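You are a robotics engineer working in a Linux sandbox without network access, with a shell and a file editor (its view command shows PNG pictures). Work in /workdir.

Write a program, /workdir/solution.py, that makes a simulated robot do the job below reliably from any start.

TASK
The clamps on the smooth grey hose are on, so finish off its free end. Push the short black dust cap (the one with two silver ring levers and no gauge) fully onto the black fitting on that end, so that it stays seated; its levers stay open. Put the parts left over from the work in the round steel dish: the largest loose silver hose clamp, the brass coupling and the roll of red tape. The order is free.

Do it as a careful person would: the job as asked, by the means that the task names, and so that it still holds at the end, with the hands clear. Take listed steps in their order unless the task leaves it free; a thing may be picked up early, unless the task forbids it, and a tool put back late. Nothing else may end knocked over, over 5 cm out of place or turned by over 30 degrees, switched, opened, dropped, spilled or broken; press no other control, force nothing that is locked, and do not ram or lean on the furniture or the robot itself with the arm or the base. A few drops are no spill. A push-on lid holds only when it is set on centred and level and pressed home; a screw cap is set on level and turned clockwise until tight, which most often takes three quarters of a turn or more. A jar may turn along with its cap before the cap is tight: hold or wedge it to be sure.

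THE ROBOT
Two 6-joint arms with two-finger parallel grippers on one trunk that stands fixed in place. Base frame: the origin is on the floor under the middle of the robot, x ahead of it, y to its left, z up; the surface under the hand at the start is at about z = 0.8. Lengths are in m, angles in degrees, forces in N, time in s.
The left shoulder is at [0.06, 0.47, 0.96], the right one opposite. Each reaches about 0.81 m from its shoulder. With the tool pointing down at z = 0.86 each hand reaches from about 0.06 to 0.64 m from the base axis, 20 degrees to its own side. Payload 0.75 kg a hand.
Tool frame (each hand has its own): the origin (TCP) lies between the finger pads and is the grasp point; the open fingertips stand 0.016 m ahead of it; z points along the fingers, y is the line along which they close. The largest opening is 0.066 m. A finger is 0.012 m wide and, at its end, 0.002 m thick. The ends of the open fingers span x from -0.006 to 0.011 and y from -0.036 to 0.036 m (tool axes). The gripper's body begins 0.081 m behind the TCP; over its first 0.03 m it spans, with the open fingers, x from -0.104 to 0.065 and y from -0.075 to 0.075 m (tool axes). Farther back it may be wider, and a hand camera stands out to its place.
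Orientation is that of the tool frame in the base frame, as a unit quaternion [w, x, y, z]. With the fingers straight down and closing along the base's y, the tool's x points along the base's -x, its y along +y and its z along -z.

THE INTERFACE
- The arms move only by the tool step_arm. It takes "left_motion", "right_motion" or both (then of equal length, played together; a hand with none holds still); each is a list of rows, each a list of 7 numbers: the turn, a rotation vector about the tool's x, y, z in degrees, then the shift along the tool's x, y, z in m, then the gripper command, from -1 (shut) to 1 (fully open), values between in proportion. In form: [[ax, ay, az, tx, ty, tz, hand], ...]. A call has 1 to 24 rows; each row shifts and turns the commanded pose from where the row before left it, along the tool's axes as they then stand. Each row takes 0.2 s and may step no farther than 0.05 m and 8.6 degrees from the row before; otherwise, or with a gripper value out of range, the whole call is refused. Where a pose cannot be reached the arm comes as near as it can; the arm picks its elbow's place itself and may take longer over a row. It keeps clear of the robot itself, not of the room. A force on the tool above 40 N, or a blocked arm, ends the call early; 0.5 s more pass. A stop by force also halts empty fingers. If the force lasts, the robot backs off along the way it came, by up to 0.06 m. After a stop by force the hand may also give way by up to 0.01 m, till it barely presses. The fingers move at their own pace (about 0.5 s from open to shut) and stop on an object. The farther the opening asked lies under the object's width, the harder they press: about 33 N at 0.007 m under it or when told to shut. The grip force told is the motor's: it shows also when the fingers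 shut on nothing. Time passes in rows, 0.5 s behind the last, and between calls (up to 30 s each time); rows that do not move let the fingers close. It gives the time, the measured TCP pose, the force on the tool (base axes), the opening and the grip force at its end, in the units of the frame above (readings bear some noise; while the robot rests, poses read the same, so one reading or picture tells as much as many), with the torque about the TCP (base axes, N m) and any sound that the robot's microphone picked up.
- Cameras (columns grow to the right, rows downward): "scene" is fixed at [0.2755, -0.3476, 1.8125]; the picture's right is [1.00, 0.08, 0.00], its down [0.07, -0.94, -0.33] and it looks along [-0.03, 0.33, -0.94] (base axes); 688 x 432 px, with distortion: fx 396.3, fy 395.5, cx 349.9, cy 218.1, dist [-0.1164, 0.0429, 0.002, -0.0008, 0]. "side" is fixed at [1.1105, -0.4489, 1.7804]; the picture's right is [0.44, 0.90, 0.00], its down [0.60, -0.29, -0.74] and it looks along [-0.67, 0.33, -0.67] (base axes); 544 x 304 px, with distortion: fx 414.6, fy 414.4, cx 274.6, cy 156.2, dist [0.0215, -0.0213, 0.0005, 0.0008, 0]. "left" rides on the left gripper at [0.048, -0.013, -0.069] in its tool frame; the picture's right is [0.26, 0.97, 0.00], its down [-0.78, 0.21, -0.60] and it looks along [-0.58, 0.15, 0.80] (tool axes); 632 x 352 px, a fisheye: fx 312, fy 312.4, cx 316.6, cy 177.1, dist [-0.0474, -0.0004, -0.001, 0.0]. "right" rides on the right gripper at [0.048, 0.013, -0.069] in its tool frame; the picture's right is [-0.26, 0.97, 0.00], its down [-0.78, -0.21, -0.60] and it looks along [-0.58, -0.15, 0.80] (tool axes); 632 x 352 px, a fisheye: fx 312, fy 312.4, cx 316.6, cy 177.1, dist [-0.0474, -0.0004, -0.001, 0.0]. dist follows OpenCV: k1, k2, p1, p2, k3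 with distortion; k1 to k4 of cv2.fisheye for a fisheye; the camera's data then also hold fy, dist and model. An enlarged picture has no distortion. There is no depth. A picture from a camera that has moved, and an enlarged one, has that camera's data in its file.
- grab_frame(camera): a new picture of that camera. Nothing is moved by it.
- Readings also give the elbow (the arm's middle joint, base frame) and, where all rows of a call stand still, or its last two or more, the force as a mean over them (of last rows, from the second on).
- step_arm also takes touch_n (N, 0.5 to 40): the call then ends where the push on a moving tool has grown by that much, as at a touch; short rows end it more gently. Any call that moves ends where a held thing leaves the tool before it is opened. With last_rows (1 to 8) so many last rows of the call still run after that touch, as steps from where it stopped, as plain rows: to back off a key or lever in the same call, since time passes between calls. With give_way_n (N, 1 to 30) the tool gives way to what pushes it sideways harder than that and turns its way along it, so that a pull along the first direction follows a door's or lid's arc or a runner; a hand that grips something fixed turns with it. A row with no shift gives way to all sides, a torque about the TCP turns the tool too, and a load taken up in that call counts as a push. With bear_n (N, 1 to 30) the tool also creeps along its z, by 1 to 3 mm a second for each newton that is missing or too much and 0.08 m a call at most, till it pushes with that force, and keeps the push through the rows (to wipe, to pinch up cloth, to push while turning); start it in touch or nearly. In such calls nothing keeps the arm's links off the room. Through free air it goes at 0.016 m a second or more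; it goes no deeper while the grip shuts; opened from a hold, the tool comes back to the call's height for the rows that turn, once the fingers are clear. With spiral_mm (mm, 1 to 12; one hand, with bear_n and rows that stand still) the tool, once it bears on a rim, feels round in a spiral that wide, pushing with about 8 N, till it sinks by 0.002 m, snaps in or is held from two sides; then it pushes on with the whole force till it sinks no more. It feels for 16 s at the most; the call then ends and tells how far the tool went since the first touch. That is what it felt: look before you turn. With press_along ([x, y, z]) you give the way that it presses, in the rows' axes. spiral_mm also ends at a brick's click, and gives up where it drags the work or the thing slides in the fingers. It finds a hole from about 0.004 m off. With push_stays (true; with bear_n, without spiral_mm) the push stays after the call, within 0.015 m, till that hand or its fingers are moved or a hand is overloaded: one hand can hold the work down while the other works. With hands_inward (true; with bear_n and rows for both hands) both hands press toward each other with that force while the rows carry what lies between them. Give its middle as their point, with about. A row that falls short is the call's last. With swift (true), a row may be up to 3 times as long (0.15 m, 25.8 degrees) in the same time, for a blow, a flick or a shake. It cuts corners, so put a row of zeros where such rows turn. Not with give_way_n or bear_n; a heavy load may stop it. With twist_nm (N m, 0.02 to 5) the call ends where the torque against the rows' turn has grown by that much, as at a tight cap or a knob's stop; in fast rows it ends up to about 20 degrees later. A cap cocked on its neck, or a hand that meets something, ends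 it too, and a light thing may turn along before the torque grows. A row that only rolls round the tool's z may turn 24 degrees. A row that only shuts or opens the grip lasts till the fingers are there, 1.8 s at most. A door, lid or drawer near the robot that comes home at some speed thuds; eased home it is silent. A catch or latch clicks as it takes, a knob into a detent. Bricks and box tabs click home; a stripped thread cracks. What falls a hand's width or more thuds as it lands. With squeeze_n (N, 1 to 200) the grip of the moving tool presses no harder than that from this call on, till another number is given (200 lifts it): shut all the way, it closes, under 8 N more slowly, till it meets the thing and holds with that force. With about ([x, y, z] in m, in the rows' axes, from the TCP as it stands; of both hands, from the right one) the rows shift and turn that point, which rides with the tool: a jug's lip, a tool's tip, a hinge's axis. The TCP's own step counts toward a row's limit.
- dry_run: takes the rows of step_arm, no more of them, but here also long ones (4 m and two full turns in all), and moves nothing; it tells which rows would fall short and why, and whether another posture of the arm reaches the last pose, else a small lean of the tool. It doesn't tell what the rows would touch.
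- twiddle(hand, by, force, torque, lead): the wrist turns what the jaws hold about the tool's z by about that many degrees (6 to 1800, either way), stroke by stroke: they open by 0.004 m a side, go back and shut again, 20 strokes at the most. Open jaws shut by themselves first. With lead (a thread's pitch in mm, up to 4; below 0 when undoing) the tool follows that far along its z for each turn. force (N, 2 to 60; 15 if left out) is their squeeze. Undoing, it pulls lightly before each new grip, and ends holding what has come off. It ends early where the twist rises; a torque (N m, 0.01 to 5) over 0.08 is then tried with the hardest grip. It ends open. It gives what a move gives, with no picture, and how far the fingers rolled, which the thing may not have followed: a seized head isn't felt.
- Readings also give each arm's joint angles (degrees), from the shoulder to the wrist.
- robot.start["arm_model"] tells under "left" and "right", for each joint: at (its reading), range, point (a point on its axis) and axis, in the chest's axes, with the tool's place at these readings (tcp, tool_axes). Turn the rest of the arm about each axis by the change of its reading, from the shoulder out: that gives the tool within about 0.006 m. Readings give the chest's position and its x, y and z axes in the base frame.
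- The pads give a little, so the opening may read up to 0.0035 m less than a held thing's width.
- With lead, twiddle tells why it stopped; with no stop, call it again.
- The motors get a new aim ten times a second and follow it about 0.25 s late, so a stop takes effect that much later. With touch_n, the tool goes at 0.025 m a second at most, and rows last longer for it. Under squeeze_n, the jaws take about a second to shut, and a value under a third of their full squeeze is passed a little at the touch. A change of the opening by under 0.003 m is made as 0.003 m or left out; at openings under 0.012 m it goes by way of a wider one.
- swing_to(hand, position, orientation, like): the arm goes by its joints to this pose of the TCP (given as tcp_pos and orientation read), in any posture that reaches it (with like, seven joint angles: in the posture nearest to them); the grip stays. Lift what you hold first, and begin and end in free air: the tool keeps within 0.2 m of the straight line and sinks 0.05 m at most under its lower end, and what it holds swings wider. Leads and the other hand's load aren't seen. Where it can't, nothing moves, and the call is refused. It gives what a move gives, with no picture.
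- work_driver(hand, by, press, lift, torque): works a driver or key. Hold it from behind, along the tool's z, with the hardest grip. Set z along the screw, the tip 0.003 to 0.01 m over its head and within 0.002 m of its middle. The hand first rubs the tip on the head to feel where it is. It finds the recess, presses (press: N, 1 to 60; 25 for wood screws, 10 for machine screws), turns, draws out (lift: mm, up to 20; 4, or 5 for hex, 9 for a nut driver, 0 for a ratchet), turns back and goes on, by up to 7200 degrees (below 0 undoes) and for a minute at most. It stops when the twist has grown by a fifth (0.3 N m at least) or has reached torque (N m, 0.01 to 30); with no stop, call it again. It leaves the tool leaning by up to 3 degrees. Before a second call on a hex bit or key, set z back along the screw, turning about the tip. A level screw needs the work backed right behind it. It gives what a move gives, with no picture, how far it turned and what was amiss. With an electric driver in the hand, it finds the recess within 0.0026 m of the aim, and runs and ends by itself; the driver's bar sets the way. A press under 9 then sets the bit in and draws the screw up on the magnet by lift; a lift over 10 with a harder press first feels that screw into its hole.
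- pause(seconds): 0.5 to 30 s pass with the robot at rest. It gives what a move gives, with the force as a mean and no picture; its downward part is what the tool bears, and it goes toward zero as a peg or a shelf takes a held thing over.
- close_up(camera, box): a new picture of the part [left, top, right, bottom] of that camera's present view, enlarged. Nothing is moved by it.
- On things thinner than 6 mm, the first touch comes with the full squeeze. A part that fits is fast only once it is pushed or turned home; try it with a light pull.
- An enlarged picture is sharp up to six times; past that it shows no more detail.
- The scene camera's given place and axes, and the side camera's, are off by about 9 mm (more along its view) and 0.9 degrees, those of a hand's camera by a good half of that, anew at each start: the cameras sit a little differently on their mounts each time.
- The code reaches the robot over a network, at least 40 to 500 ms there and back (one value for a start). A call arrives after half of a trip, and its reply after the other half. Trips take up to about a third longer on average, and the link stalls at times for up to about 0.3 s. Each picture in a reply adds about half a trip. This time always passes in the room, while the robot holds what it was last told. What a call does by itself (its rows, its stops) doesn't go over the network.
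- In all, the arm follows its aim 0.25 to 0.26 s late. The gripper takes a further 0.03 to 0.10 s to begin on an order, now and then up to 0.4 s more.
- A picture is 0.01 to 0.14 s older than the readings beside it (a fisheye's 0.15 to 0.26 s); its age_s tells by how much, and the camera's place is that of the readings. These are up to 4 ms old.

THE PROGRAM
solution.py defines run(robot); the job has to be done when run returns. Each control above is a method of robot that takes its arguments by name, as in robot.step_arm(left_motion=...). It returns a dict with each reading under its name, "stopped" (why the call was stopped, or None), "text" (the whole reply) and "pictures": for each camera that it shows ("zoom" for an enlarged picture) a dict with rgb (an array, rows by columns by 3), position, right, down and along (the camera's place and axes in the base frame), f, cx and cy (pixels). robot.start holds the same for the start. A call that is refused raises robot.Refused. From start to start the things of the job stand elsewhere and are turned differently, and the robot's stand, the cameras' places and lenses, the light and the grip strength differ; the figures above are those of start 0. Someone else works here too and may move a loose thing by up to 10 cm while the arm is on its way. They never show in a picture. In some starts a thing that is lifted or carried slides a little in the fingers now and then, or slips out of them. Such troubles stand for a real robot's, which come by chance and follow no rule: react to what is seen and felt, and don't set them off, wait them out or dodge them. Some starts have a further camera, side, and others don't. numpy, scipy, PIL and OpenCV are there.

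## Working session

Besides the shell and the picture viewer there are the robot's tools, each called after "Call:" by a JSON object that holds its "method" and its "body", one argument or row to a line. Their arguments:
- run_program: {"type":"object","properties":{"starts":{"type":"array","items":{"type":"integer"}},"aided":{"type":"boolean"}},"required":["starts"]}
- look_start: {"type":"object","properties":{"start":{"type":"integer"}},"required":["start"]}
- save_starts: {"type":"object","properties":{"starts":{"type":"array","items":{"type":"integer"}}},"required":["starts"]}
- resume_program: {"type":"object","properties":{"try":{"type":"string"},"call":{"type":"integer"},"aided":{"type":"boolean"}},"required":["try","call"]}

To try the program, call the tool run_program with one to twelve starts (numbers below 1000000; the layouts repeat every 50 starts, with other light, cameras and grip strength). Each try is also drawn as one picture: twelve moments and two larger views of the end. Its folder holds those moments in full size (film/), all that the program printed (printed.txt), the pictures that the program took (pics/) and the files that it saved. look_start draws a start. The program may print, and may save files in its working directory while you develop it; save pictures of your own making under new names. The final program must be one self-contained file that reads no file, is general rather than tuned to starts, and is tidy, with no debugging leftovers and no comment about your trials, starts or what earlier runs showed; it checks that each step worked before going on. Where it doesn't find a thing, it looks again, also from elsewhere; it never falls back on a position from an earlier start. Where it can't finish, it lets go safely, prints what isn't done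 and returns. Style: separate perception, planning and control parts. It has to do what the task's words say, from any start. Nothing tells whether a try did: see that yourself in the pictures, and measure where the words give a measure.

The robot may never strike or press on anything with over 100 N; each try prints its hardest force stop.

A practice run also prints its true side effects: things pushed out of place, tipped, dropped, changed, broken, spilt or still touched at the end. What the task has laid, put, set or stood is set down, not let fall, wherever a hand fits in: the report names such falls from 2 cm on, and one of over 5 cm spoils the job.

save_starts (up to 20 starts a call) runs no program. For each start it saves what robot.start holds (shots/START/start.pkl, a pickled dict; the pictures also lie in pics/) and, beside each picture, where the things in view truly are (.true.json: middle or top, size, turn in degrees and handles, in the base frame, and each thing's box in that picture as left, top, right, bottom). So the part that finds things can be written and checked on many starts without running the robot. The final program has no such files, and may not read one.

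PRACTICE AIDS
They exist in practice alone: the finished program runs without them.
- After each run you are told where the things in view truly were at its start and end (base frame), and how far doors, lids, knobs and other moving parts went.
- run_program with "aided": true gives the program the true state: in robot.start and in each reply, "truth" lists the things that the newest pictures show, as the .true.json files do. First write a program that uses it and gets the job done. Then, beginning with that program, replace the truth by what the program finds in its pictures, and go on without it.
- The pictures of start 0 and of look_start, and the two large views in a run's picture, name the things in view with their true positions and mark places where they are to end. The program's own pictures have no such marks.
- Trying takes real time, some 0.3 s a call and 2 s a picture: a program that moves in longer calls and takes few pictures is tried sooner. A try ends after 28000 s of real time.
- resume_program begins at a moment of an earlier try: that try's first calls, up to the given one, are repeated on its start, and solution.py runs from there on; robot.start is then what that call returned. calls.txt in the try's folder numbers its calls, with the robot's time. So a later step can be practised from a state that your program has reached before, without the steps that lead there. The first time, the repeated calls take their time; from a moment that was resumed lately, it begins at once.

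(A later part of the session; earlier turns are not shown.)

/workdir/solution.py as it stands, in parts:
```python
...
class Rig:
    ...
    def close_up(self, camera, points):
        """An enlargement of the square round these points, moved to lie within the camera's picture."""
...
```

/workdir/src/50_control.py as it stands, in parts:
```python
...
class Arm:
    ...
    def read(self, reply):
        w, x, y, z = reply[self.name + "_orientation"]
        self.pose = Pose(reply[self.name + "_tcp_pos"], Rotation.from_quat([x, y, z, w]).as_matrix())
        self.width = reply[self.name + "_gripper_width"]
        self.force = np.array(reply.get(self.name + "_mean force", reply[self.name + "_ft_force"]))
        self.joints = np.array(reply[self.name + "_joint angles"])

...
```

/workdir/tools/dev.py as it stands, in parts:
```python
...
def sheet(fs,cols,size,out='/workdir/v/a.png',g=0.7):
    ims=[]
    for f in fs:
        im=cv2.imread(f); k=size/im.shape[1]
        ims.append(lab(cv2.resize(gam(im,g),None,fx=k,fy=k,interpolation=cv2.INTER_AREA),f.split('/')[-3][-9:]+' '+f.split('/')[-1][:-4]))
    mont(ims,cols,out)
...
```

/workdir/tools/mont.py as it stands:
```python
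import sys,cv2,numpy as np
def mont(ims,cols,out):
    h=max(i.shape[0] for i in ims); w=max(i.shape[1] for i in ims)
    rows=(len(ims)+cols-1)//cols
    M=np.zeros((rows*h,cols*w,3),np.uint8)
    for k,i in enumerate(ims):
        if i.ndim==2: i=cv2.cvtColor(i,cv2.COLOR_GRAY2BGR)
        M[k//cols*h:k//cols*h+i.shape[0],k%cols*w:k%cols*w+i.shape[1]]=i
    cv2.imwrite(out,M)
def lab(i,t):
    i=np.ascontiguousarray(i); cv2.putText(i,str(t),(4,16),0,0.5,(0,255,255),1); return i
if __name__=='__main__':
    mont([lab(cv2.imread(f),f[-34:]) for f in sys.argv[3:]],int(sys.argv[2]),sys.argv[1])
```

```bash
cd /workdir && cat src/50_control.py src/55_sight.py tools/wrap.py tools/build.sh tools/fits.py tools/dev.py; ls runs/010_start7 runs/010_start7/pics | head -100
```

```text
# ---------------------------------------------------------------------------
# Control: the arms and cameras
# ---------------------------------------------------------------------------

FULL_OPENING = 0.066


class Arm:
    """What is known of one arm: its readings, the pose that it was last told and where its camera sits."""

    def __init__(self, name, start):
        self.name = name
        self.side = 1 if name == "left" else -1
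        self.shoulder = np.array([0.06, 0.47 * self.side, 0.96])
        self.grip = 1.0
        self.read(start)
        self.aim = self.pose
        self.mount = self.pose.inv() @ View(start["pictures"][name]).pose
        self.mount_error = Pose()

    def read(self, reply):
        w, x, y, z = reply[self.name + "_orientation"]
        self.pose = Pose(reply[self.name + "_tcp_pos"], Rotation.from_quat([x, y, z, w]).as_matrix())
        self.width = reply[self.name + "_gripper_width"]
        self.force = np.array(reply.get(self.name + "_mean force", reply[self.name + "_ft_force"]))
        self.joints = np.array(reply[self.name + "_joint angles"])

    def fingers(self):
        return [(part, self.pose) for part in fingers_model(self.width)]


def row_between(a, b, grip):
    step = (a.inv() @ b).vector()
    return [*np.degrees(step[3:]).tolist(), *step[:3].tolist(), float(grip)]


def rows_needed(a, b, pace):
    distance, angle = a.gap_to(b)
    return max(1, int(np.ceil(max(distance / pace, angle / 8.0) - 1e-6)))


class Rig:
    """The robot's arms and cameras, driven in the base frame."""

    def __init__(self, robot):
        self.robot = robot
        self.left, self.right = Arm("left", robot.start), Arm("right", robot.start)
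        self.arms = {"left": self.left, "right": self.right}
        self.reply = robot.start

    def take(self, reply):
        self.reply = reply
        for arm in self.arms.values():
            arm.read(reply)
        return reply

    def play(self, paths, **options):
        """Plays equally long lists of poses; False where the robot did not get through them."""
        count = len(next(iter(paths.values())))
        for first in range(0, count, 24):
            motions = {}
            for arm, path in paths.items():
                poses = [arm.aim] + path[first:first + 24]
                motions[arm.name + "_motion"] = [row_between(a, b, arm.grip) for a, b in zip(poses, poses[1:])]
                arm.aim = poses[-1]
            reply = self.take(self.robot.step_arm(**motions, **options))
            if reply["stopped"] or "out of reach" in reply["text"]:
                for arm in paths:
                    arm.aim = arm.pose
                return False
        return True

    def move(self, arm, *goals, pace=0.035, **options):
        path, last = [], arm.aim
        for goal in goals:
            count = rows_needed(last, goal, pace)
            path += [last.toward(goal, (i + 1) / count) for i in range(count)]
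            last = goal
        return self.play({arm: path}, **options)

    def move_both(self, left_goal, right_goal, pace=0.035, **options):
        goals = {self.left: left_goal, self.right: right_goal}
        count = max(rows_needed(arm.aim, goal, pace) for arm, goal in goals.items())
        return self.play({arm: [arm.aim.toward(goal, (i + 1) / count) for i in range(count)]
                          for arm, goal in goals.items()}, **options)

    def lead(self, arm, goal, within=0.0015, tries=5, pace=0.012):
        """Leads the soft arm on, by what it still lacks, until it reads the goal."""
        for attempt in range(tries):
            distance, angle = arm.pose.gap_to(goal)
            if distance < within and angle < 1.5:
                return True
            step = arm.pose.toward(goal, 1.0 if attempt == 0 or distance > 0.005 else 0.7)
            aim = Pose(arm.aim.p + step.p - arm.pose.p, step.R @ arm.pose.R.T @ arm.aim.R)
            ahead, twist = goal.gap_to(aim)
            if not self.move(arm, goal.toward(aim, min(1.0, 0.035 / (ahead + 1e-9), 8 / (twist + 1e-9))), pace=pace):
                break
        return arm.pose.gap_to(goal)[0] < within

    def set_grip(self, arm, opening, squeeze=200):
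        arm.grip = float(np.clip(2 * opening / FULL_OPENING - 1, -1, 1))
        return self.play({arm: [arm.aim] * 3}, squeeze_n=squeeze)

    def rest(self, seconds=0.5):
        return self.take(self.robot.pause(seconds=seconds))

    def placed(self, view, camera):
        """Corrects a view's pose for how a hand's camera really sits."""
        if camera in self.arms:
            arm = self.arms[camera]
            view.pose = arm.pose @ arm.mount_error.inv() @ arm.pose.inv() @ view.pose
        return view

    def lens(self, camera):
        """The camera's whole view as it stands now, without a new picture."""
        view = View(self.robot.start["pictures"][camera])
        if camera in self.arms:
            view.pose = self.arms[camera].pose @ self.arms[camera].mount
        return self.placed(view, camera)

    def picture(self, camera):
        return self.placed(View(self.robot.grab_frame(camera=camera)["pictures"][camera]), camera)

    def close_up(self, camera, points):
        """An enlargement of the square round these points, moved to lie within the camera's picture."""
        lens = self.lens(camera)
        size = np.array([lens.width, lens.height])
        pixels = np.clip(lens.project(points), 0, size)
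        low, high = pixels.min(0), pixels.max(0)
        half = int(np.clip((high - low).max() / 2, 30, size.min() // 2))
        u, v = np.clip(np.round((low + high) / 2), half, size - half).astype(int).tolist()
        reply = self.robot.close_up(camera=camera, box=[u - half, v - half, u + half, v + half])
        return self.placed(View(reply["pictures"]["zoom"]), camera)


def hand_pose(p, camera_side, pitch=0.0, roll=0.0):
    """Fingers down, the camera's side on that bearing; pitch leans the hand to that side, roll about it."""
    x = heading(camera_side)
    upright = frame(p, x, -UP)
    return upright.turned(turn(x, roll) @ turn(np.cross(UP, x), pitch))


def ball(middle, radius):
    """Points on the surface of a sphere."""
    return middle + radius * unit([d for d in np.ndindex(3, 3, 3) if d != (1, 1, 1)] - np.ones(3))


def calibrate(rig, arm):
    image = EdgeImage(rig.picture(arm.name))
    seen, score = Fitter(fingers_model(arm.width), image, arm.pose, (4, 3, 4.5, 0.5, 0.5, 0.5)).solve(8)
    arm.mount_error = arm.mount_error @ arm.pose.inv() @ seen
    print('calib', arm.name, arm.mount_error.p * 1000, round(score, 2))


def surroundings(rig, arm, parts, guess, margin):
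    points = guess(Outline(parts, guess, rig.lens(arm.name), arm.fingers()).points)[::5]
    return np.concatenate([points + d for d in ball(np.zeros(3), margin)])


def look(rig, arm, parts, guess, spreads, others=()):
    image = EdgeImage(rig.close_up(arm.name, surroundings(rig, arm, parts, guess, (4 + 1.5 * max(spreads[:3])) * MM)))
    pose, score = Fitter(parts, image, guess, spreads, arm.fingers() + list(others)).solve(blur=max(1.0, max(spreads[:3]) / 6))
    note(image.view, [(parts, pose, arm.fingers() + list(others))], guess, pose, score)
    return pose, score


import pickle as _pickle
import builtins as _b
_dbg = []
def print(*a, **k):
    _dbg.append(' '.join(str(x) for x in a))

class _Rec:
    def __init__(s, robot):
        s._r = robot; s.start = robot.start; s.Refused = robot.Refused; s.log = [('start', {}, _slim(robot.start))]; s.n = 0
    def __getattr__(s, name):
        def f(**k):
            r = getattr(s._r, name)(**k); s.log.append((name, k, _slim(r)))
            if r.get('stopped') or 'out of reach' in r['text'] or 'sound' in r['text'] or 'heard' in r['text']:
                print('   [%d] %s' % (len(s.log) - 1, name), (r.get('stopped') or '')[:90], [l[:150] for l in r['text'].split('\n') if not l.startswith(('left_', 'right_', 'chest', 'clock', 'left joints', 'right joints'))])
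            return r
        return f
def _slim(r):
    r = dict(r)
    r['pictures'] = {c: {k: v for k, v in p.items() if k != 'rgb'} for c, p in r.get('pictures', {}).items()}
    return r
_run = run
def run(robot):
    np.set_printoptions(precision=4, suppress=True, linewidth=170)
    rec = _Rec(robot)
    try:
        _run(rec)
    except Exception:
        import traceback; _dbg.append(traceback.format_exc()); _b.print(traceback.format_exc()[-600:])
    finally:
        open('dbg.txt', 'w').write('\n'.join(_dbg) + '\n')
        _pickle.dump(rec.log, open('log.pkl', 'wb'))
_shots = [0]
def note(view, items, guess=None, pose=None, score=0, tag=''):
    im = (255 * (view.rgb[..., ::-1] / 255.) ** 0.6).astype(np.uint8).copy()
    for j, (parts, where, others) in enumerate(items):
        o = Outline(parts, where, view, others)
        for p in view.project(where(o.points))[::2]:
            cv2.circle(im, (int(round(p[0])), int(round(p[1]))), 1, [(0, 255, 0), (255, 100, 255), (255, 255, 0)][j % 3], -1)
    _shots[0] += 1
    cv2.putText(im, '%d %s %.2f' % (_shots[0], tag, score), (4, 22), 0, 0.7, (0, 255, 255), 2)
    cv2.imwrite('fit%03d.jpg' % _shots[0], im)
    if guess is not None:
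        d = (guess.inv() @ pose).vector()
        print('  fit%d %s score %.2f moved' % (_shots[0], tag, score), np.round(d[:3] * 1000, 1), np.round(np.degrees(d[3:]), 1), 'at', np.round(pose.p, 3), 'yaw %.1f pitch %.1f' % (bearing(pose.R[:, 0]), np.degrees(np.arcsin(pose.R[2, 0]))))
#!/bin/bash
# build.sh main.py [clean]
cd /workdir
cat src/[0-8]*.py $1 > solution.py
[ -z "$2" ] && cat tools/wrap.py >> solution.py
python3 -m py_compile solution.py && wc -l solution.py
import sys,glob,cv2,numpy as np
sys.path.insert(0,'/workdir/tools')
from mont import mont,lab
run=glob.glob('/workdir/runs/%s*'%sys.argv[1])[0]; a=int(sys.argv[2]); b=int(sys.argv[3]); size=int(sys.argv[4]) if len(sys.argv)>4 else 380
fs=[f for f in sorted(glob.glob(run+'/**/fit*.jpg',recursive=True)) if a<=int(f[-7:-4])<=b]
ims=[cv2.imread(f) for f in fs]; ims=[cv2.resize(im,None,fx=size/max(im.shape),fy=size/max(im.shape),interpolation=cv2.INTER_AREA) for im in ims]
ims=[cv2.copyMakeBorder(im,0,size-im.shape[0],0,size-im.shape[1],cv2.BORDER_CONSTANT) for im in ims]
mont(ims,max(1,min(len(ims),1900//size)),'/workdir/v/a.png')
import sys,glob,json,pickle,os
sys.path.insert(0,'/workdir/tools')
from mont import mont,lab
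for _f in sorted(glob.glob('/workdir/src/[0-8]*.py')): exec(compile(open(_f).read(),_f,'exec'))
np.set_printoptions(precision=4,suppress=True,linewidth=170)
def start(s): return pickle.load(open(f'/workdir/shots/{s}/start.pkl','rb'))
def truth(s,cam='*'):
    T={}
    for f in glob.glob(f'/workdir/shots/{s}/pics/000_{cam}.true.json'):
        for t in json.load(open(f))['things']: T[t['name']]=t
    return T
def loadpic(f):
    d=json.load(open(f[:-4]+'.json')); d['rgb']=cv2.imread(f)[...,::-1].copy(); return d
def ortho(v,x0,x1,y0,y1,z,res=0.001,grid=0.05):
    # picture up = +x, left = +y
    xs=np.arange(x1,x0,-res); ys=np.arange(y1,y0,-res)
    P=np.stack(np.broadcast_arrays(xs[:,None],ys[None,:],z),-1)
    im=sample(v.rgb,v.project(P))[...,::-1].copy()
    im=(255*(im/255.)**0.6).astype(np.uint8)
    if grid:
        for x in np.arange(np.ceil(x0/grid)*grid,x1,grid):
            for y in np.arange(np.ceil(y0/grid)*grid,y1,grid):
                cv2.circle(im,(int(round((y1-y)/res)),int(round((x1-x)/res))),1,(0,255,0),-1)
            cv2.putText(im,'%.2f'%x,(0,int((x1-x)/res)),0,0.35,(0,255,0))
        for y in np.arange(np.ceil(y0/grid)*grid,y1,grid*2): cv2.putText(im,'%.2f'%y,(int((y1-y)/res)-12,im.shape[0]-3),0,0.35,(0,255,0))
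    return im
def gam(im,g=0.7): return (255*(im/255.)**g).astype(np.uint8)
def sheet(fs,cols,size,out='/workdir/v/a.png',g=0.7):
    ims=[]
    for f in fs:
        im=cv2.imread(f); k=size/im.shape[1]
        ims.append(lab(cv2.resize(gam(im,g),None,fx=k,fy=k,interpolation=cv2.INTER_AREA),f.split('/')[-3][-9:]+' '+f.split('/')[-1][:-4]))
    mont(ims,cols,out)
def overlay(view,items,g=0.6,k=1):
    im=gam(view.rgb[...,::-1],g).copy()
    if k!=1: im=cv2.resize(im,None,fx=k,fy=k,interpolation=cv2.INTER_CUBIC if k>1 else cv2.INTER_AREA)
    for j,it in enumerate(items):
        parts,pose=it[:2]; o=Outline(parts,pose,view,it[2] if len(it)>2 else ())
        for p in view.project(pose(o.points)):
            cv2.circle(im,(int(round((p[0]+.5)*k-.5)),int(round((p[1]+.5)*k-.5))),0 if k<1 else 1,[(0,255,0),(255,100,255),(255,255,0)][j%3],-1)
    return im
exec(open('/workdir/tools/kin.py').read())
def runpics(run):
    """[(file, call index, camera asked, last readings)] for the pictures the program took"""
    L=pickle.load(open(run+'/log.pkl','rb')); fs=sorted(f for f in glob.glob(run+'/pics/*.png') if not os.path.basename(f).startswith('000_')); out=[]; last=L[0][2]
    calls=[]
    for i,(n,k,r) in enumerate(L):
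        if 'clock' in r and 'left_tcp_pos' in r: last=r
        if i and r['pictures']: calls.append((i,k.get('camera'),last))
    return [(f,*c) for f,c in zip(fs[len(fs)-len(calls):],calls)]
runs/010_start7:
calls.txt
dbg.txt
film
film.png
fit001.jpg
fit002.jpg
fit003.jpg
fit004.jpg
fit005.jpg
fit006.jpg
fit007.jpg
fit008.jpg
fit009.jpg
fit010.jpg
fit011.jpg
fit012.jpg
fit013.jpg
fit014.jpg
fit015.jpg
fit016.jpg
fit017.jpg
fit018.jpg
fit019.jpg
fit020.jpg
fit021.jpg
fit022.jpg
fit023.jpg
fit024.jpg
fit025.jpg
fit026.jpg
fit027.jpg
fit028.jpg
fit029.jpg
fit030.jpg
fit031.jpg
fit032.jpg
fit033.jpg
fit034.jpg
fit035.jpg
fit036.jpg
fit037.jpg
fit038.jpg
log.pkl
pics
printed.txt
solution.py

runs/010_start7/pics:
000_left.json
000_left.png
000_right.json
000_right.png
000_scene.json
000_scene.png
000_side.json
000_side.png
001_left.json
001_left.png
002_right.json
002_right.png
007_zoom.json
007_zoom.png
009_zoom.json
009_zoom.png
016_zoom.json
016_zoom.png
025_zoom.json
025_zoom.png
029_zoom.json
029_zoom.png
033_zoom.json
033_zoom.png
037_zoom.json
037_zoom.png
045_zoom.json
045_zoom.png
050_zoom.json
050_zoom.png
052_zoom.json
052_zoom.png
059_zoom.json
059_zoom.png
063_zoom.json
063_zoom.png
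065_zoom.json
065_zoom.png
070_zoom.json
070_zoom.png
073_zoom.json
073_zoom.png
078_zoom.json
078_zoom.png
083_right.json
083_right.png
084_zoom.json
084_zoom.png
089_zoom.json
089_zoom.png
093_zoom.json
```

```bash
cd /workdir && sed -n '/face/,$p' runs/010_start7/dbg.txt | cut -c1-220; ls runs/010_start7/pics/*.png | tail -24; python3 tools/fits.py 010 23 38 380
```

```text
face [66] l p [ 0.416 -0.095  0.919] off [ 2. -2. -3.] F [-10.  16.   3.] w 36.3 [ 56.  38.  85. -30. -14. -62.] wrist 0.484
face [68] l p [ 0.436 -0.13   0.899] off [-2. -4. -2.] F [-6. 17.  7.] w 36.3 [ 56.  47.  72. -43.  -9. -50.] wrist 0.524
  fit17  score 0.57 moved [-4.7 -9.3  2.3] [-0.1  1.4  1.8] at [ 0.44  -0.158  0.89 ] yaw -63.1 pitch -24.0
   gap [33.6  7.   2.2] axis [-1.5 -2.1]
align [73] l p [ 0.451 -0.143  0.891] off [-0.  0. -2.] F [-2.  3.  4.] w 36.3 [ 55.  52.  64. -56. -11. -37.] wrist 0.542
  fit18  score 0.48 moved [ 0.9 -1.7 -1.5] [ 0.   0.3 -0.4] at [ 0.453 -0.172  0.881] yaw -65.6 pitch -22.4
   gap [13.   1.2  0.1] axis [0.4 0.1]
align [77] l p [ 0.454 -0.145  0.891] off [-1. -2. -2.] F [-7. 16.  8.] w 36.3 [ 55.  53.  63. -57. -11. -36.] wrist 0.545
  fit19  score 0.46 moved [-0.1  0.7  0. ] [-0.  -0.1 -0. ] at [ 0.457 -0.173  0.881] yaw -65.1 pitch -22.4
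   gap [10.1 -1.8  0.1] axis [-0.1  0. ]
align [79] l p [ 0.452 -0.146  0.89 ] off [-1. -2. -1.] F [-6. 14.  8.] w 36.3 [ 55.  53.  63. -58. -11. -34.] wrist 0.545
  fit20  score 0.45 moved [-0.1  0.2  0.4] [-0.1 -0.1  0.2] at [ 0.455 -0.174  0.88 ] yaw -65.2 pitch -22.5
   gap [ 9.8  0.3 -0.2] axis [ 0.  -0.2]
align [80] l p [ 0.452 -0.146  0.89 ] off [-1. -2. -1.] F [-6. 14.  8.] w 36.3 [ 55.  53.  63. -58. -11. -34.] wrist 0.545
  fit21  score 0.46 moved [ 0.1 -0.6 -1. ] [ 0.4  0.2 -0.2] at [ 0.454 -0.174  0.879] yaw -65.4 pitch -22.8
  fit22  score 0.53 moved [0.4 0.  0.7] [ 0.6 -1.4 -0.3] at [ 0.459 -0.182  0.877] yaw 114.8 pitch 23.8
   rel pitch 7.0 yaw -2.2 [-40.6  -1.4   3.2]
   gap [ 9.4  1.1 -1.9] axis [-0.  1.]
align [86] l p [ 0.453 -0.147  0.892] off [-1. -2.  2.] F [-4. 10.  7.] w 36.3 [ 55.  53.  62. -69.  -9. -23.] wrist 0.548
push [87] r p [ 0.476 -0.217  0.869] off [ 1. 14. 25.] F [  3.  -5. -13.] w 22.6 [  24.   33.   81.   18.   69. -100.] wrist 0.498
     [87] l p [ 0.453 -0.148  0.892] off [-1. -2.  2.] F [-1.  9.  7.] w 36.3 [ 55.  53.  62. -69.  -9. -23.] wrist 0.548
  fit23  score 0.45 moved [-0.4  0.4  0.5] [-0.3 -0.1  0.4] at [ 0.456 -0.175  0.881] yaw -64.6 pitch -23.9
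  fit24  score 0.54 moved [ 0.2 -0.   0.3] [-0.2  0.  -0.1] at [ 0.458 -0.181  0.878] yaw 115.0 pitch 23.8
   rel pitch 6.9 yaw -2.3 [-40.8  -1.4   2.9]
   gap [ 7.5 -0.4 -0.1] axis [-0.3 -0.2]
align [89] l p [ 0.453 -0.148  0.892] off [-1. -2.  2.] F [-1.  9.  7.] w 36.3 [ 55.  53.  62. -69.  -9. -23.] wrist 0.548
push [90] r p [ 0.474 -0.214  0.87 ] off [-0. 15. 26.] F [  3.  -6. -12.] w 22.6 [  25.   33.   81.   18.   69. -100.] wrist 0.498
     [90] l p [ 0.453 -0.148  0.892] off [-1. -2.  2.] F [-3.  9.  7.] w 36.3 [ 55.  53.  62. -69.  -9. -23.] wrist 0.548
  fit25  score 0.47 moved [ 0.3 -0.2 -0.2] [ 0.1  0.1 -0.2] at [ 0.456 -0.175  0.881] yaw -64.8 pitch -23.8
  fit26  score 0.53 moved [-0.1  0.  -0. ] [ 0.5 -0.2  0. ] at [ 0.457 -0.179  0.879] yaw 115.1 pitch 24.0
   rel pitch 7.2 yaw -2.2 [-40.7  -1.3   2.9]
   gap [ 4.  -0.3  0.1] axis [-0.1  0.1]
align [92] l p [ 0.453 -0.148  0.892] off [-1. -2.  2.] F [-3.  9.  7.] w 36.3 [ 55.  53.  62. -69.  -9. -23.] wrist 0.548
push [93] r p [ 0.474 -0.215  0.87 ] off [-2. 19. 27.] F [  4.  -8. -15.] w 22.6 [ 25.  33.  80.  18.  69. -99.] wrist 0.498
     [93] l p [ 0.453 -0.148  0.892] off [-1. -2.  2.] F [-3. 10.  7.] w 36.3 [ 55.  53.  62. -69.  -9. -23.] wrist 0.548
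  fit27  score 0.45 moved [-0.2  0.1 -0. ] [ 0.2 -0.2 -0.4] at [ 0.456 -0.175  0.881] yaw -65.2 pitch -23.8
  fit28  score 0.53 moved [ 0.1 -0.  -0. ] [-0.1  0.2  0. ] at [ 0.457 -0.179  0.879] yaw 114.7 pitch 23.5
   rel pitch 7.0 yaw -2.2 [-40.8  -1.3   2.9]
   gap [ 4.2 -0.2 -0.1] axis [-0.  -0.3]
align [95] l p [ 0.453 -0.148  0.892] off [-1. -2.  2.] F [-3. 10.  7.] w 36.3 [ 55.  53.  62. -69.  -9. -23.] wrist 0.548
push [96] r p [ 0.474 -0.215  0.871] off [-4. 24. 29.] F [  2. -13. -15.] w 22.6 [ 25.  33.  80.  17.  69. -99.] wrist 0.499
     [96] l p [ 0.453 -0.148  0.892] off [-1. -2.  2.] F [-3.  9.  7.] w 36.3 [ 55.  53.  62. -69.  -9. -23.] wrist 0.548
  fit29  score 0.47 moved [ 0.2 -0.1 -0.3] [-0.   0.2  0. ] at [ 0.456 -0.175  0.881] yaw -65.2 pitch -23.8
  fit30  score 0.53 moved [-0.2  0.1 -0.2] [-0.   0.1  0. ] at [ 0.457 -0.179  0.879] yaw 114.5 pitch 23.2
   rel pitch 6.9 yaw -2.2 [-40.7  -1.3   3.1]
   gap [ 4.2 -0.2 -0.1] axis [-0.1 -0.6]
align [98] l p [ 0.453 -0.148  0.892] off [-1. -2.  2.] F [-3.  9.  7.] w 36.3 [ 55.  53.  62. -69.  -9. -23.] wrist 0.548
push [99] r p [ 0.474 -0.215  0.872] off [-7. 30. 32.] F [ -1. -18. -17.] w 22.6 [ 25.  33.  80.  16.  70. -98.] wrist 0.499
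     [99] l p [ 0.453 -0.147  0.892] off [-1. -2.  2.] F [-3. 11.  7.] w 36.3 [ 55.  53.  62. -69.  -9. -23.] wrist 0.548
  fit31  score 0.45 moved [-0.1  0.2  0.2] [ 0.1 -0.1 -0.3] at [ 0.456 -0.175  0.881] yaw -65.5 pitch -23.7
  fit32  score 0.53 moved [ 0.1 -0.4  0.2] [-0.2  0.2  0. ] at [ 0.458 -0.178  0.88 ] yaw 114.1 pitch 22.1
   rel pitch 6.7 yaw -2.2 [-40.7  -1.6   2.8]
   gap [ 4.1  0.  -0.2] axis [ 0.  -1.6]
align [103] l p [ 0.454 -0.147  0.896] off [-4. -1. -6.] F [-0. -1.  4.] w 36.3 [ 55.  53.  62. -57. -11. -35.] wrist 0.546
push [104] r p [ 0.476 -0.215  0.874] off [-11.  37.  32.] F [  4. -19. -15.] w 22.6 [ 25.  32.  80.  16.  70. -97.] wrist 0.501
     [104] l p [ 0.455 -0.147  0.896] off [-4. -2. -6.] F [-0.  2.  4.] w 36.3 [ 55.  53.  62. -57. -11. -35.] wrist 0.546
  fit33  score 0.48 moved [ 0.4 -0.1  0.2] [-0.6 -0.   0.6] at [ 0.458 -0.176  0.886] yaw -65.2 pitch -21.5
  fit34  score 0.55 moved [0.1 0.6 1. ] [-0.  -1.8 -0. ] at [ 0.459 -0.179  0.883] yaw 113.8 pitch 23.3
   rel pitch 8.4 yaw -1.8 [-40.7  -0.8   2. ]
   gap [ 4.5 -0.6  1.3] axis [-1.3  1.5]
align [108] l p [ 0.455 -0.146  0.894] off [-4. -3. -4.] F [-6. 16.  9.] w 36.3 [ 54.  53.  62. -74. -11. -18.] wrist 0.548
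push [109] r p [ 0.475 -0.214  0.875] off [-14.  43.  34.] F [ -4. -28. -20.] w 22.6 [ 26.  32.  80.  15.  70. -96.] wrist 0.501
     [109] l p [ 0.456 -0.146  0.894] off [-5. -4. -4.] F [-5. 14.  9.] w 36.3 [ 54.  53.  62. -74. -11. -18.] wrist 0.548
  fit35  score 0.48 moved [ 0.2 -0.2 -0.7] [-0.1  0.4 -0.2] at [ 0.458 -0.174  0.883] yaw -66.4 pitch -23.8
  fit36  score 0.53 moved [-0.4 -0.3 -2.1] [0.2 3.  0.1] at [ 0.459 -0.177  0.882] yaw 113.0 pitch 19.9
   rel pitch 5.5 yaw -2.4 [-40.6  -1.7   4. ]
   gap [ 3.5 -0.   0.1] axis [ 0.3 -4. ]
align [113] l p [ 0.458 -0.145  0.895] off [-8. -4. -9.] F [0. 3. 6.] w 36.3 [ 54.  54.  63. -50. -15. -42.] wrist 0.544
push [114] r p [ 0.478 -0.214  0.878] off [-19.  50.  34.] F [ -5. -31. -19.] w 22.6 [ 26.  32.  79.  15.  70. -95.] wrist 0.503
     [114] l p [ 0.459 -0.144  0.895] off [-10.  -5.  -9.] F [-0.  6.  7.] w 36.3 [ 54.  54.  63. -50. -15. -42.] wrist 0.544
  fit37  score 0.48 moved [-0.  -0.6  0.4] [-0.4 -0.  -0.4] at [ 0.461 -0.173  0.887] yaw -67.1 pitch -19.3
  fit38  score 0.52 moved [-0.   0.3  0.4] [-0.  -0.4  0.1] at [ 0.462 -0.177  0.885] yaw 112.2 pitch 20.0
   rel pitch 5.8 yaw -2.3 [-40.6  -1.3   3.7]
   gap [ 4.2 -0.8  0.4] axis [-0.7  0.6]
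align [116] l p [ 0.459 -0.144  0.895] off [-10.  -5.  -9.] F [-0.  6.  7.] w 36.3 [ 54.  54.  63. -50. -15. -42.] wrist 0.544
   [117] step_arm stopped in row 3 (right hand): the force on the tool passed its limit at 40 N (the reading ['stops so far: 1, the hardest at 40 N', 'stopped in row 3 (right hand): the force on the tool passed its limit
push [117] r p [ 0.48  -0.22   0.878] off [0. 0. 0.] F [ 6. -2.  1.] w 22.9 [ 25.  32.  79.  15.  71. -93.] wrist 0.504
     [117] l p [ 0.46  -0.143  0.896] off [-11.  -5.  -9.] F [ 1. -0.  0.] w 36.3 [ 54.  54.  63. -51. -16. -42.] wrist 0.544
runs/010_start7/pics/093_zoom.png
runs/010_start7/pics/096_zoom.png
runs/010_start7/pics/097_right.png
runs/010_start7/pics/098_left.png
runs/010_start7/pics/099_zoom.png
runs/010_start7/pics/100_zoom.png
runs/010_start7/pics/105_zoom.png
runs/010_start7/pics/106_zoom.png
runs/010_start7/pics/108_zoom.png
runs/010_start7/pics/109_zoom.png
runs/010_start7/pics/112_zoom.png
runs/010_start7/pics/113_zoom.png
runs/010_start7/pics/115_zoom.png
runs/010_start7/pics/116_zoom.png
runs/010_start7/pics/119_zoom.png
runs/010_start7/pics/120_zoom.png
runs/010_start7/pics/125_zoom.png
runs/010_start7/pics/126_zoom.png
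runs/010_start7/pics/131_zoom.png
runs/010_start7/pics/132_zoom.png
runs/010_start7/pics/136_zoom.png
runs/010_start7/pics/137_zoom.png
runs/010_start7/pics/140_right.png
runs/010_start7/pics/141_left.png
```

View /workdir/v/a.png

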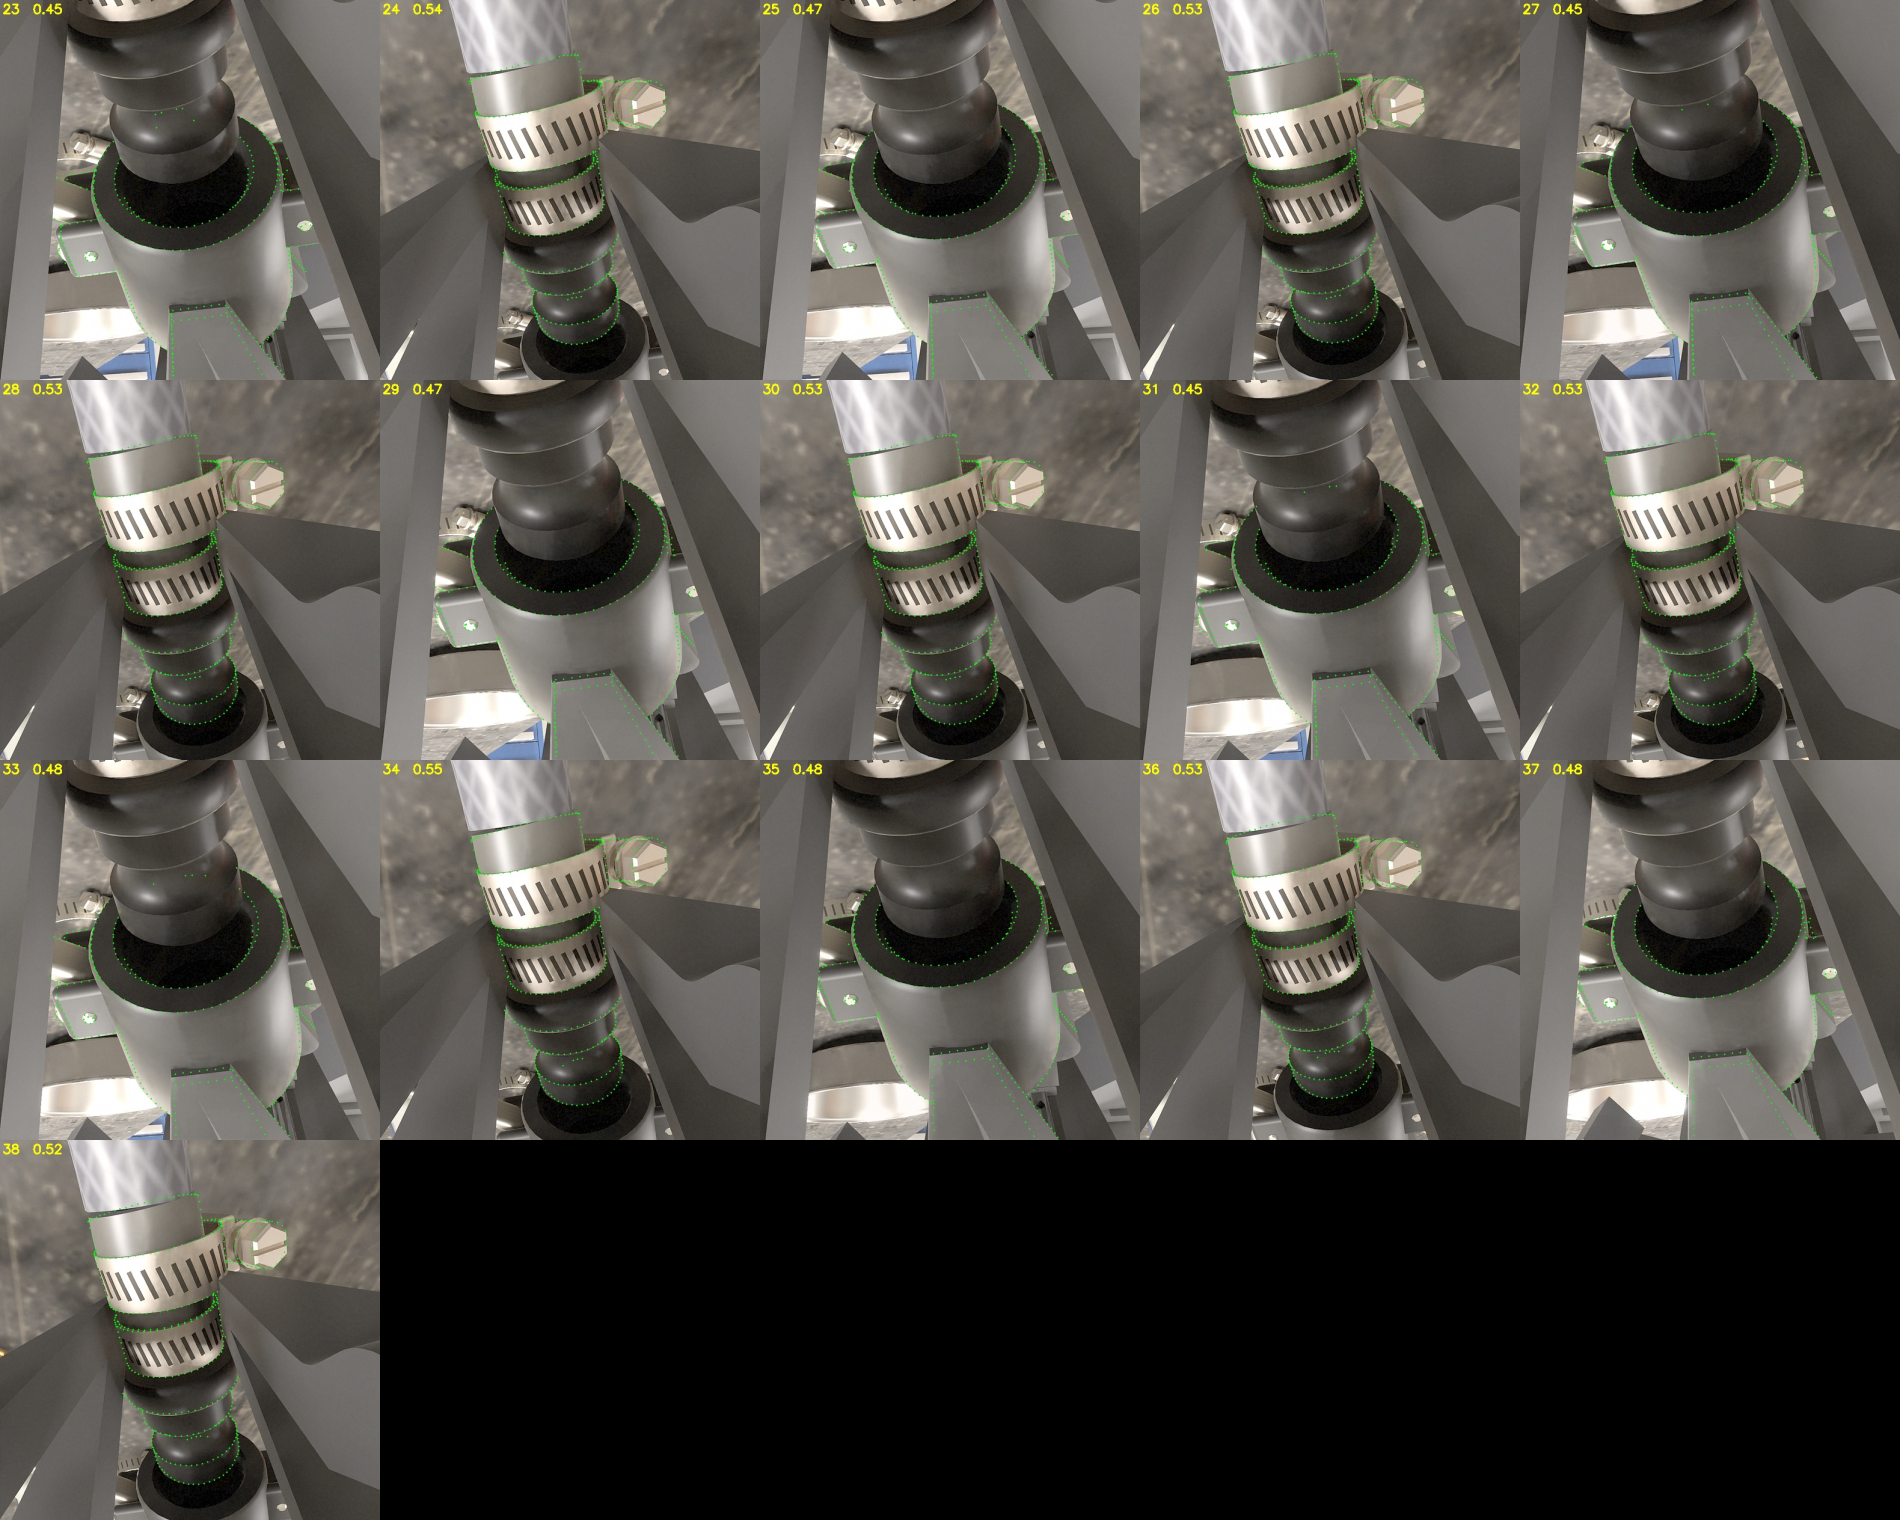

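```bash
cd /workdir && ls runs/010_start7/film; python3 -c "
exec(open('tools/dev.py').read())
sheet(['runs/010_start7/pics/140_right.png','runs/010_start7/pics/141_left.png','runs/010_start7/pics/097_right.png','runs/010_start7/pics/098_left.png'],2,940)
"; cat runs/010_start7/printed.txt | head -40
```

```text
00_0s.png
01_12s.png
02_23s.png
03_38s.png
04_51s.png
05_63s.png
06_81s.png
07_92s.png
08_103s.png
09_116s.png
10_129s.png
11_139s.png
```

View /workdir/v/a.png

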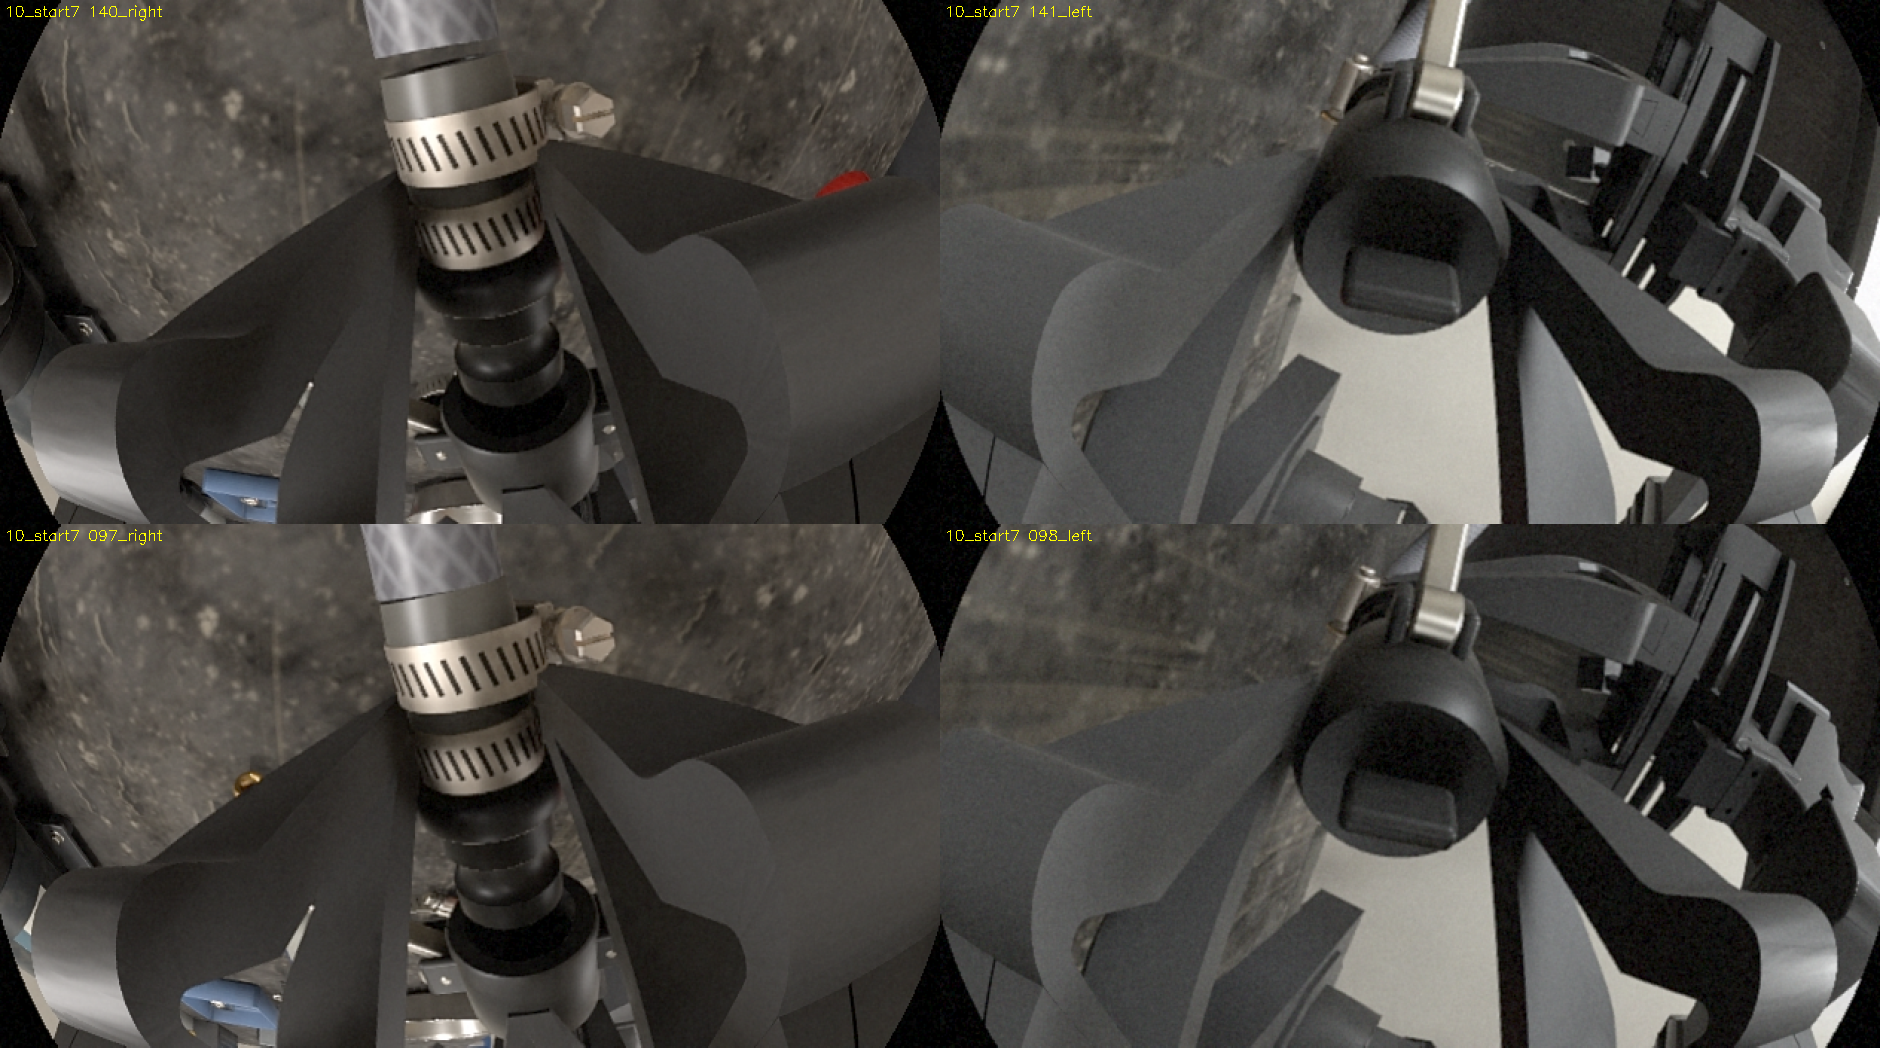

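View /workdir/runs/010_start7/film.png

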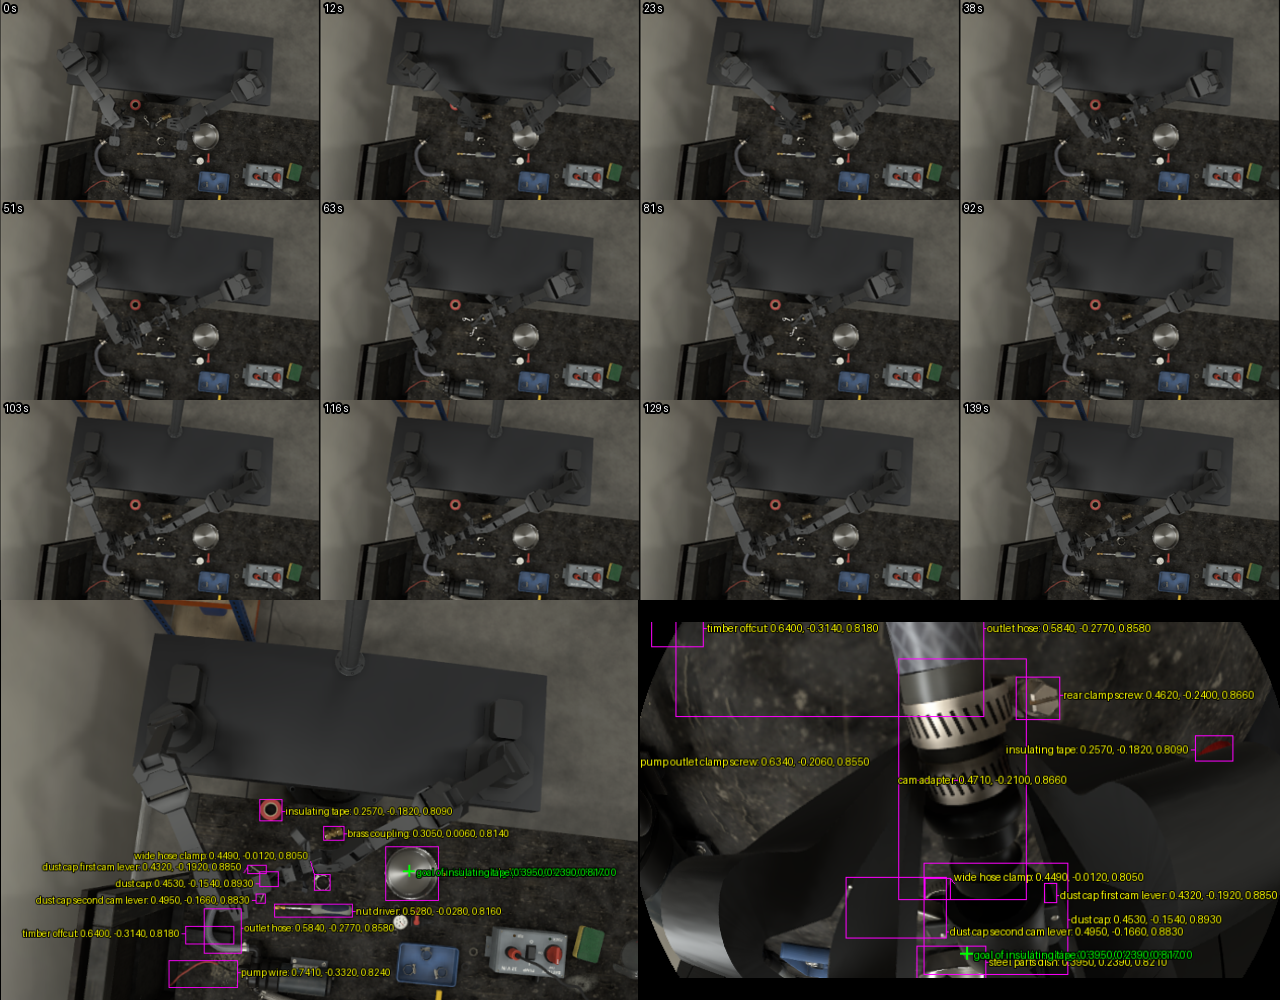

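```bash
cd /workdir && sed -n '78,121p' runs/010_start7/calls.txt | cut -c1-150; cat > exp/r1.py <<'E'
import numpy as np
def run(robot):
    import cv2
    for cam,pt in (('scene',(0.46,-0.17,0.92)),('side',(0.46,-0.17,0.92))):
        r=robot.grab_frame(camera=cam); p=r['pictures'][cam]
        q=np.array(pt)-p['position']; z=q@p['along']; u=p['cx']+p['f']*(q@p['right'])/z; v=p['cy']+p['f']*(q@p['down'])/z
        h=p['f']*0.17/z
        robot.close_up(camera=cam,box=[int(u-h),int(v-h*0.75),int(u+h),int(v+h*0.75)])
E
cp exp/r1.py solution.py
```

```text
78 95.7 s close_up
79 97.8 s step_arm
80 98.0 s close_up
81 99.2 s grab_frame
82 99.4 s grab_frame
83 99.7 s close_up
84 101.0 s close_up
85 102.7 s step_arm
86 103.5 s step_arm
87 104.5 s step_arm
88 104.7 s close_up
89 106.0 s close_up
90 108.0 s step_arm
91 108.1 s close_up
92 109.5 s close_up
93 111.4 s step_arm
94 111.6 s close_up
95 112.8 s close_up
96 114.8 s step_arm
97 115.0 s close_up
98 116.2 s close_up
99 118.4 s step_arm
100 118.6 s close_up
101 119.9 s close_up
102 121.7 s step_arm
103 122.5 s step_arm
104 123.8 s step_arm
105 123.9 s close_up
106 125.2 s close_up
107 127.0 s step_arm
108 127.9 s step_arm
109 129.1 s step_arm
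110 129.3 s close_up
111 130.5 s close_up
112 132.5 s step_arm
113 133.3 s step_arm
114 134.5 s step_arm
115 134.7 s close_up
116 136.0 s close_up
117 138.3 s step_arm
118 138.4 s grab_frame
119 138.6 s grab_frame
```

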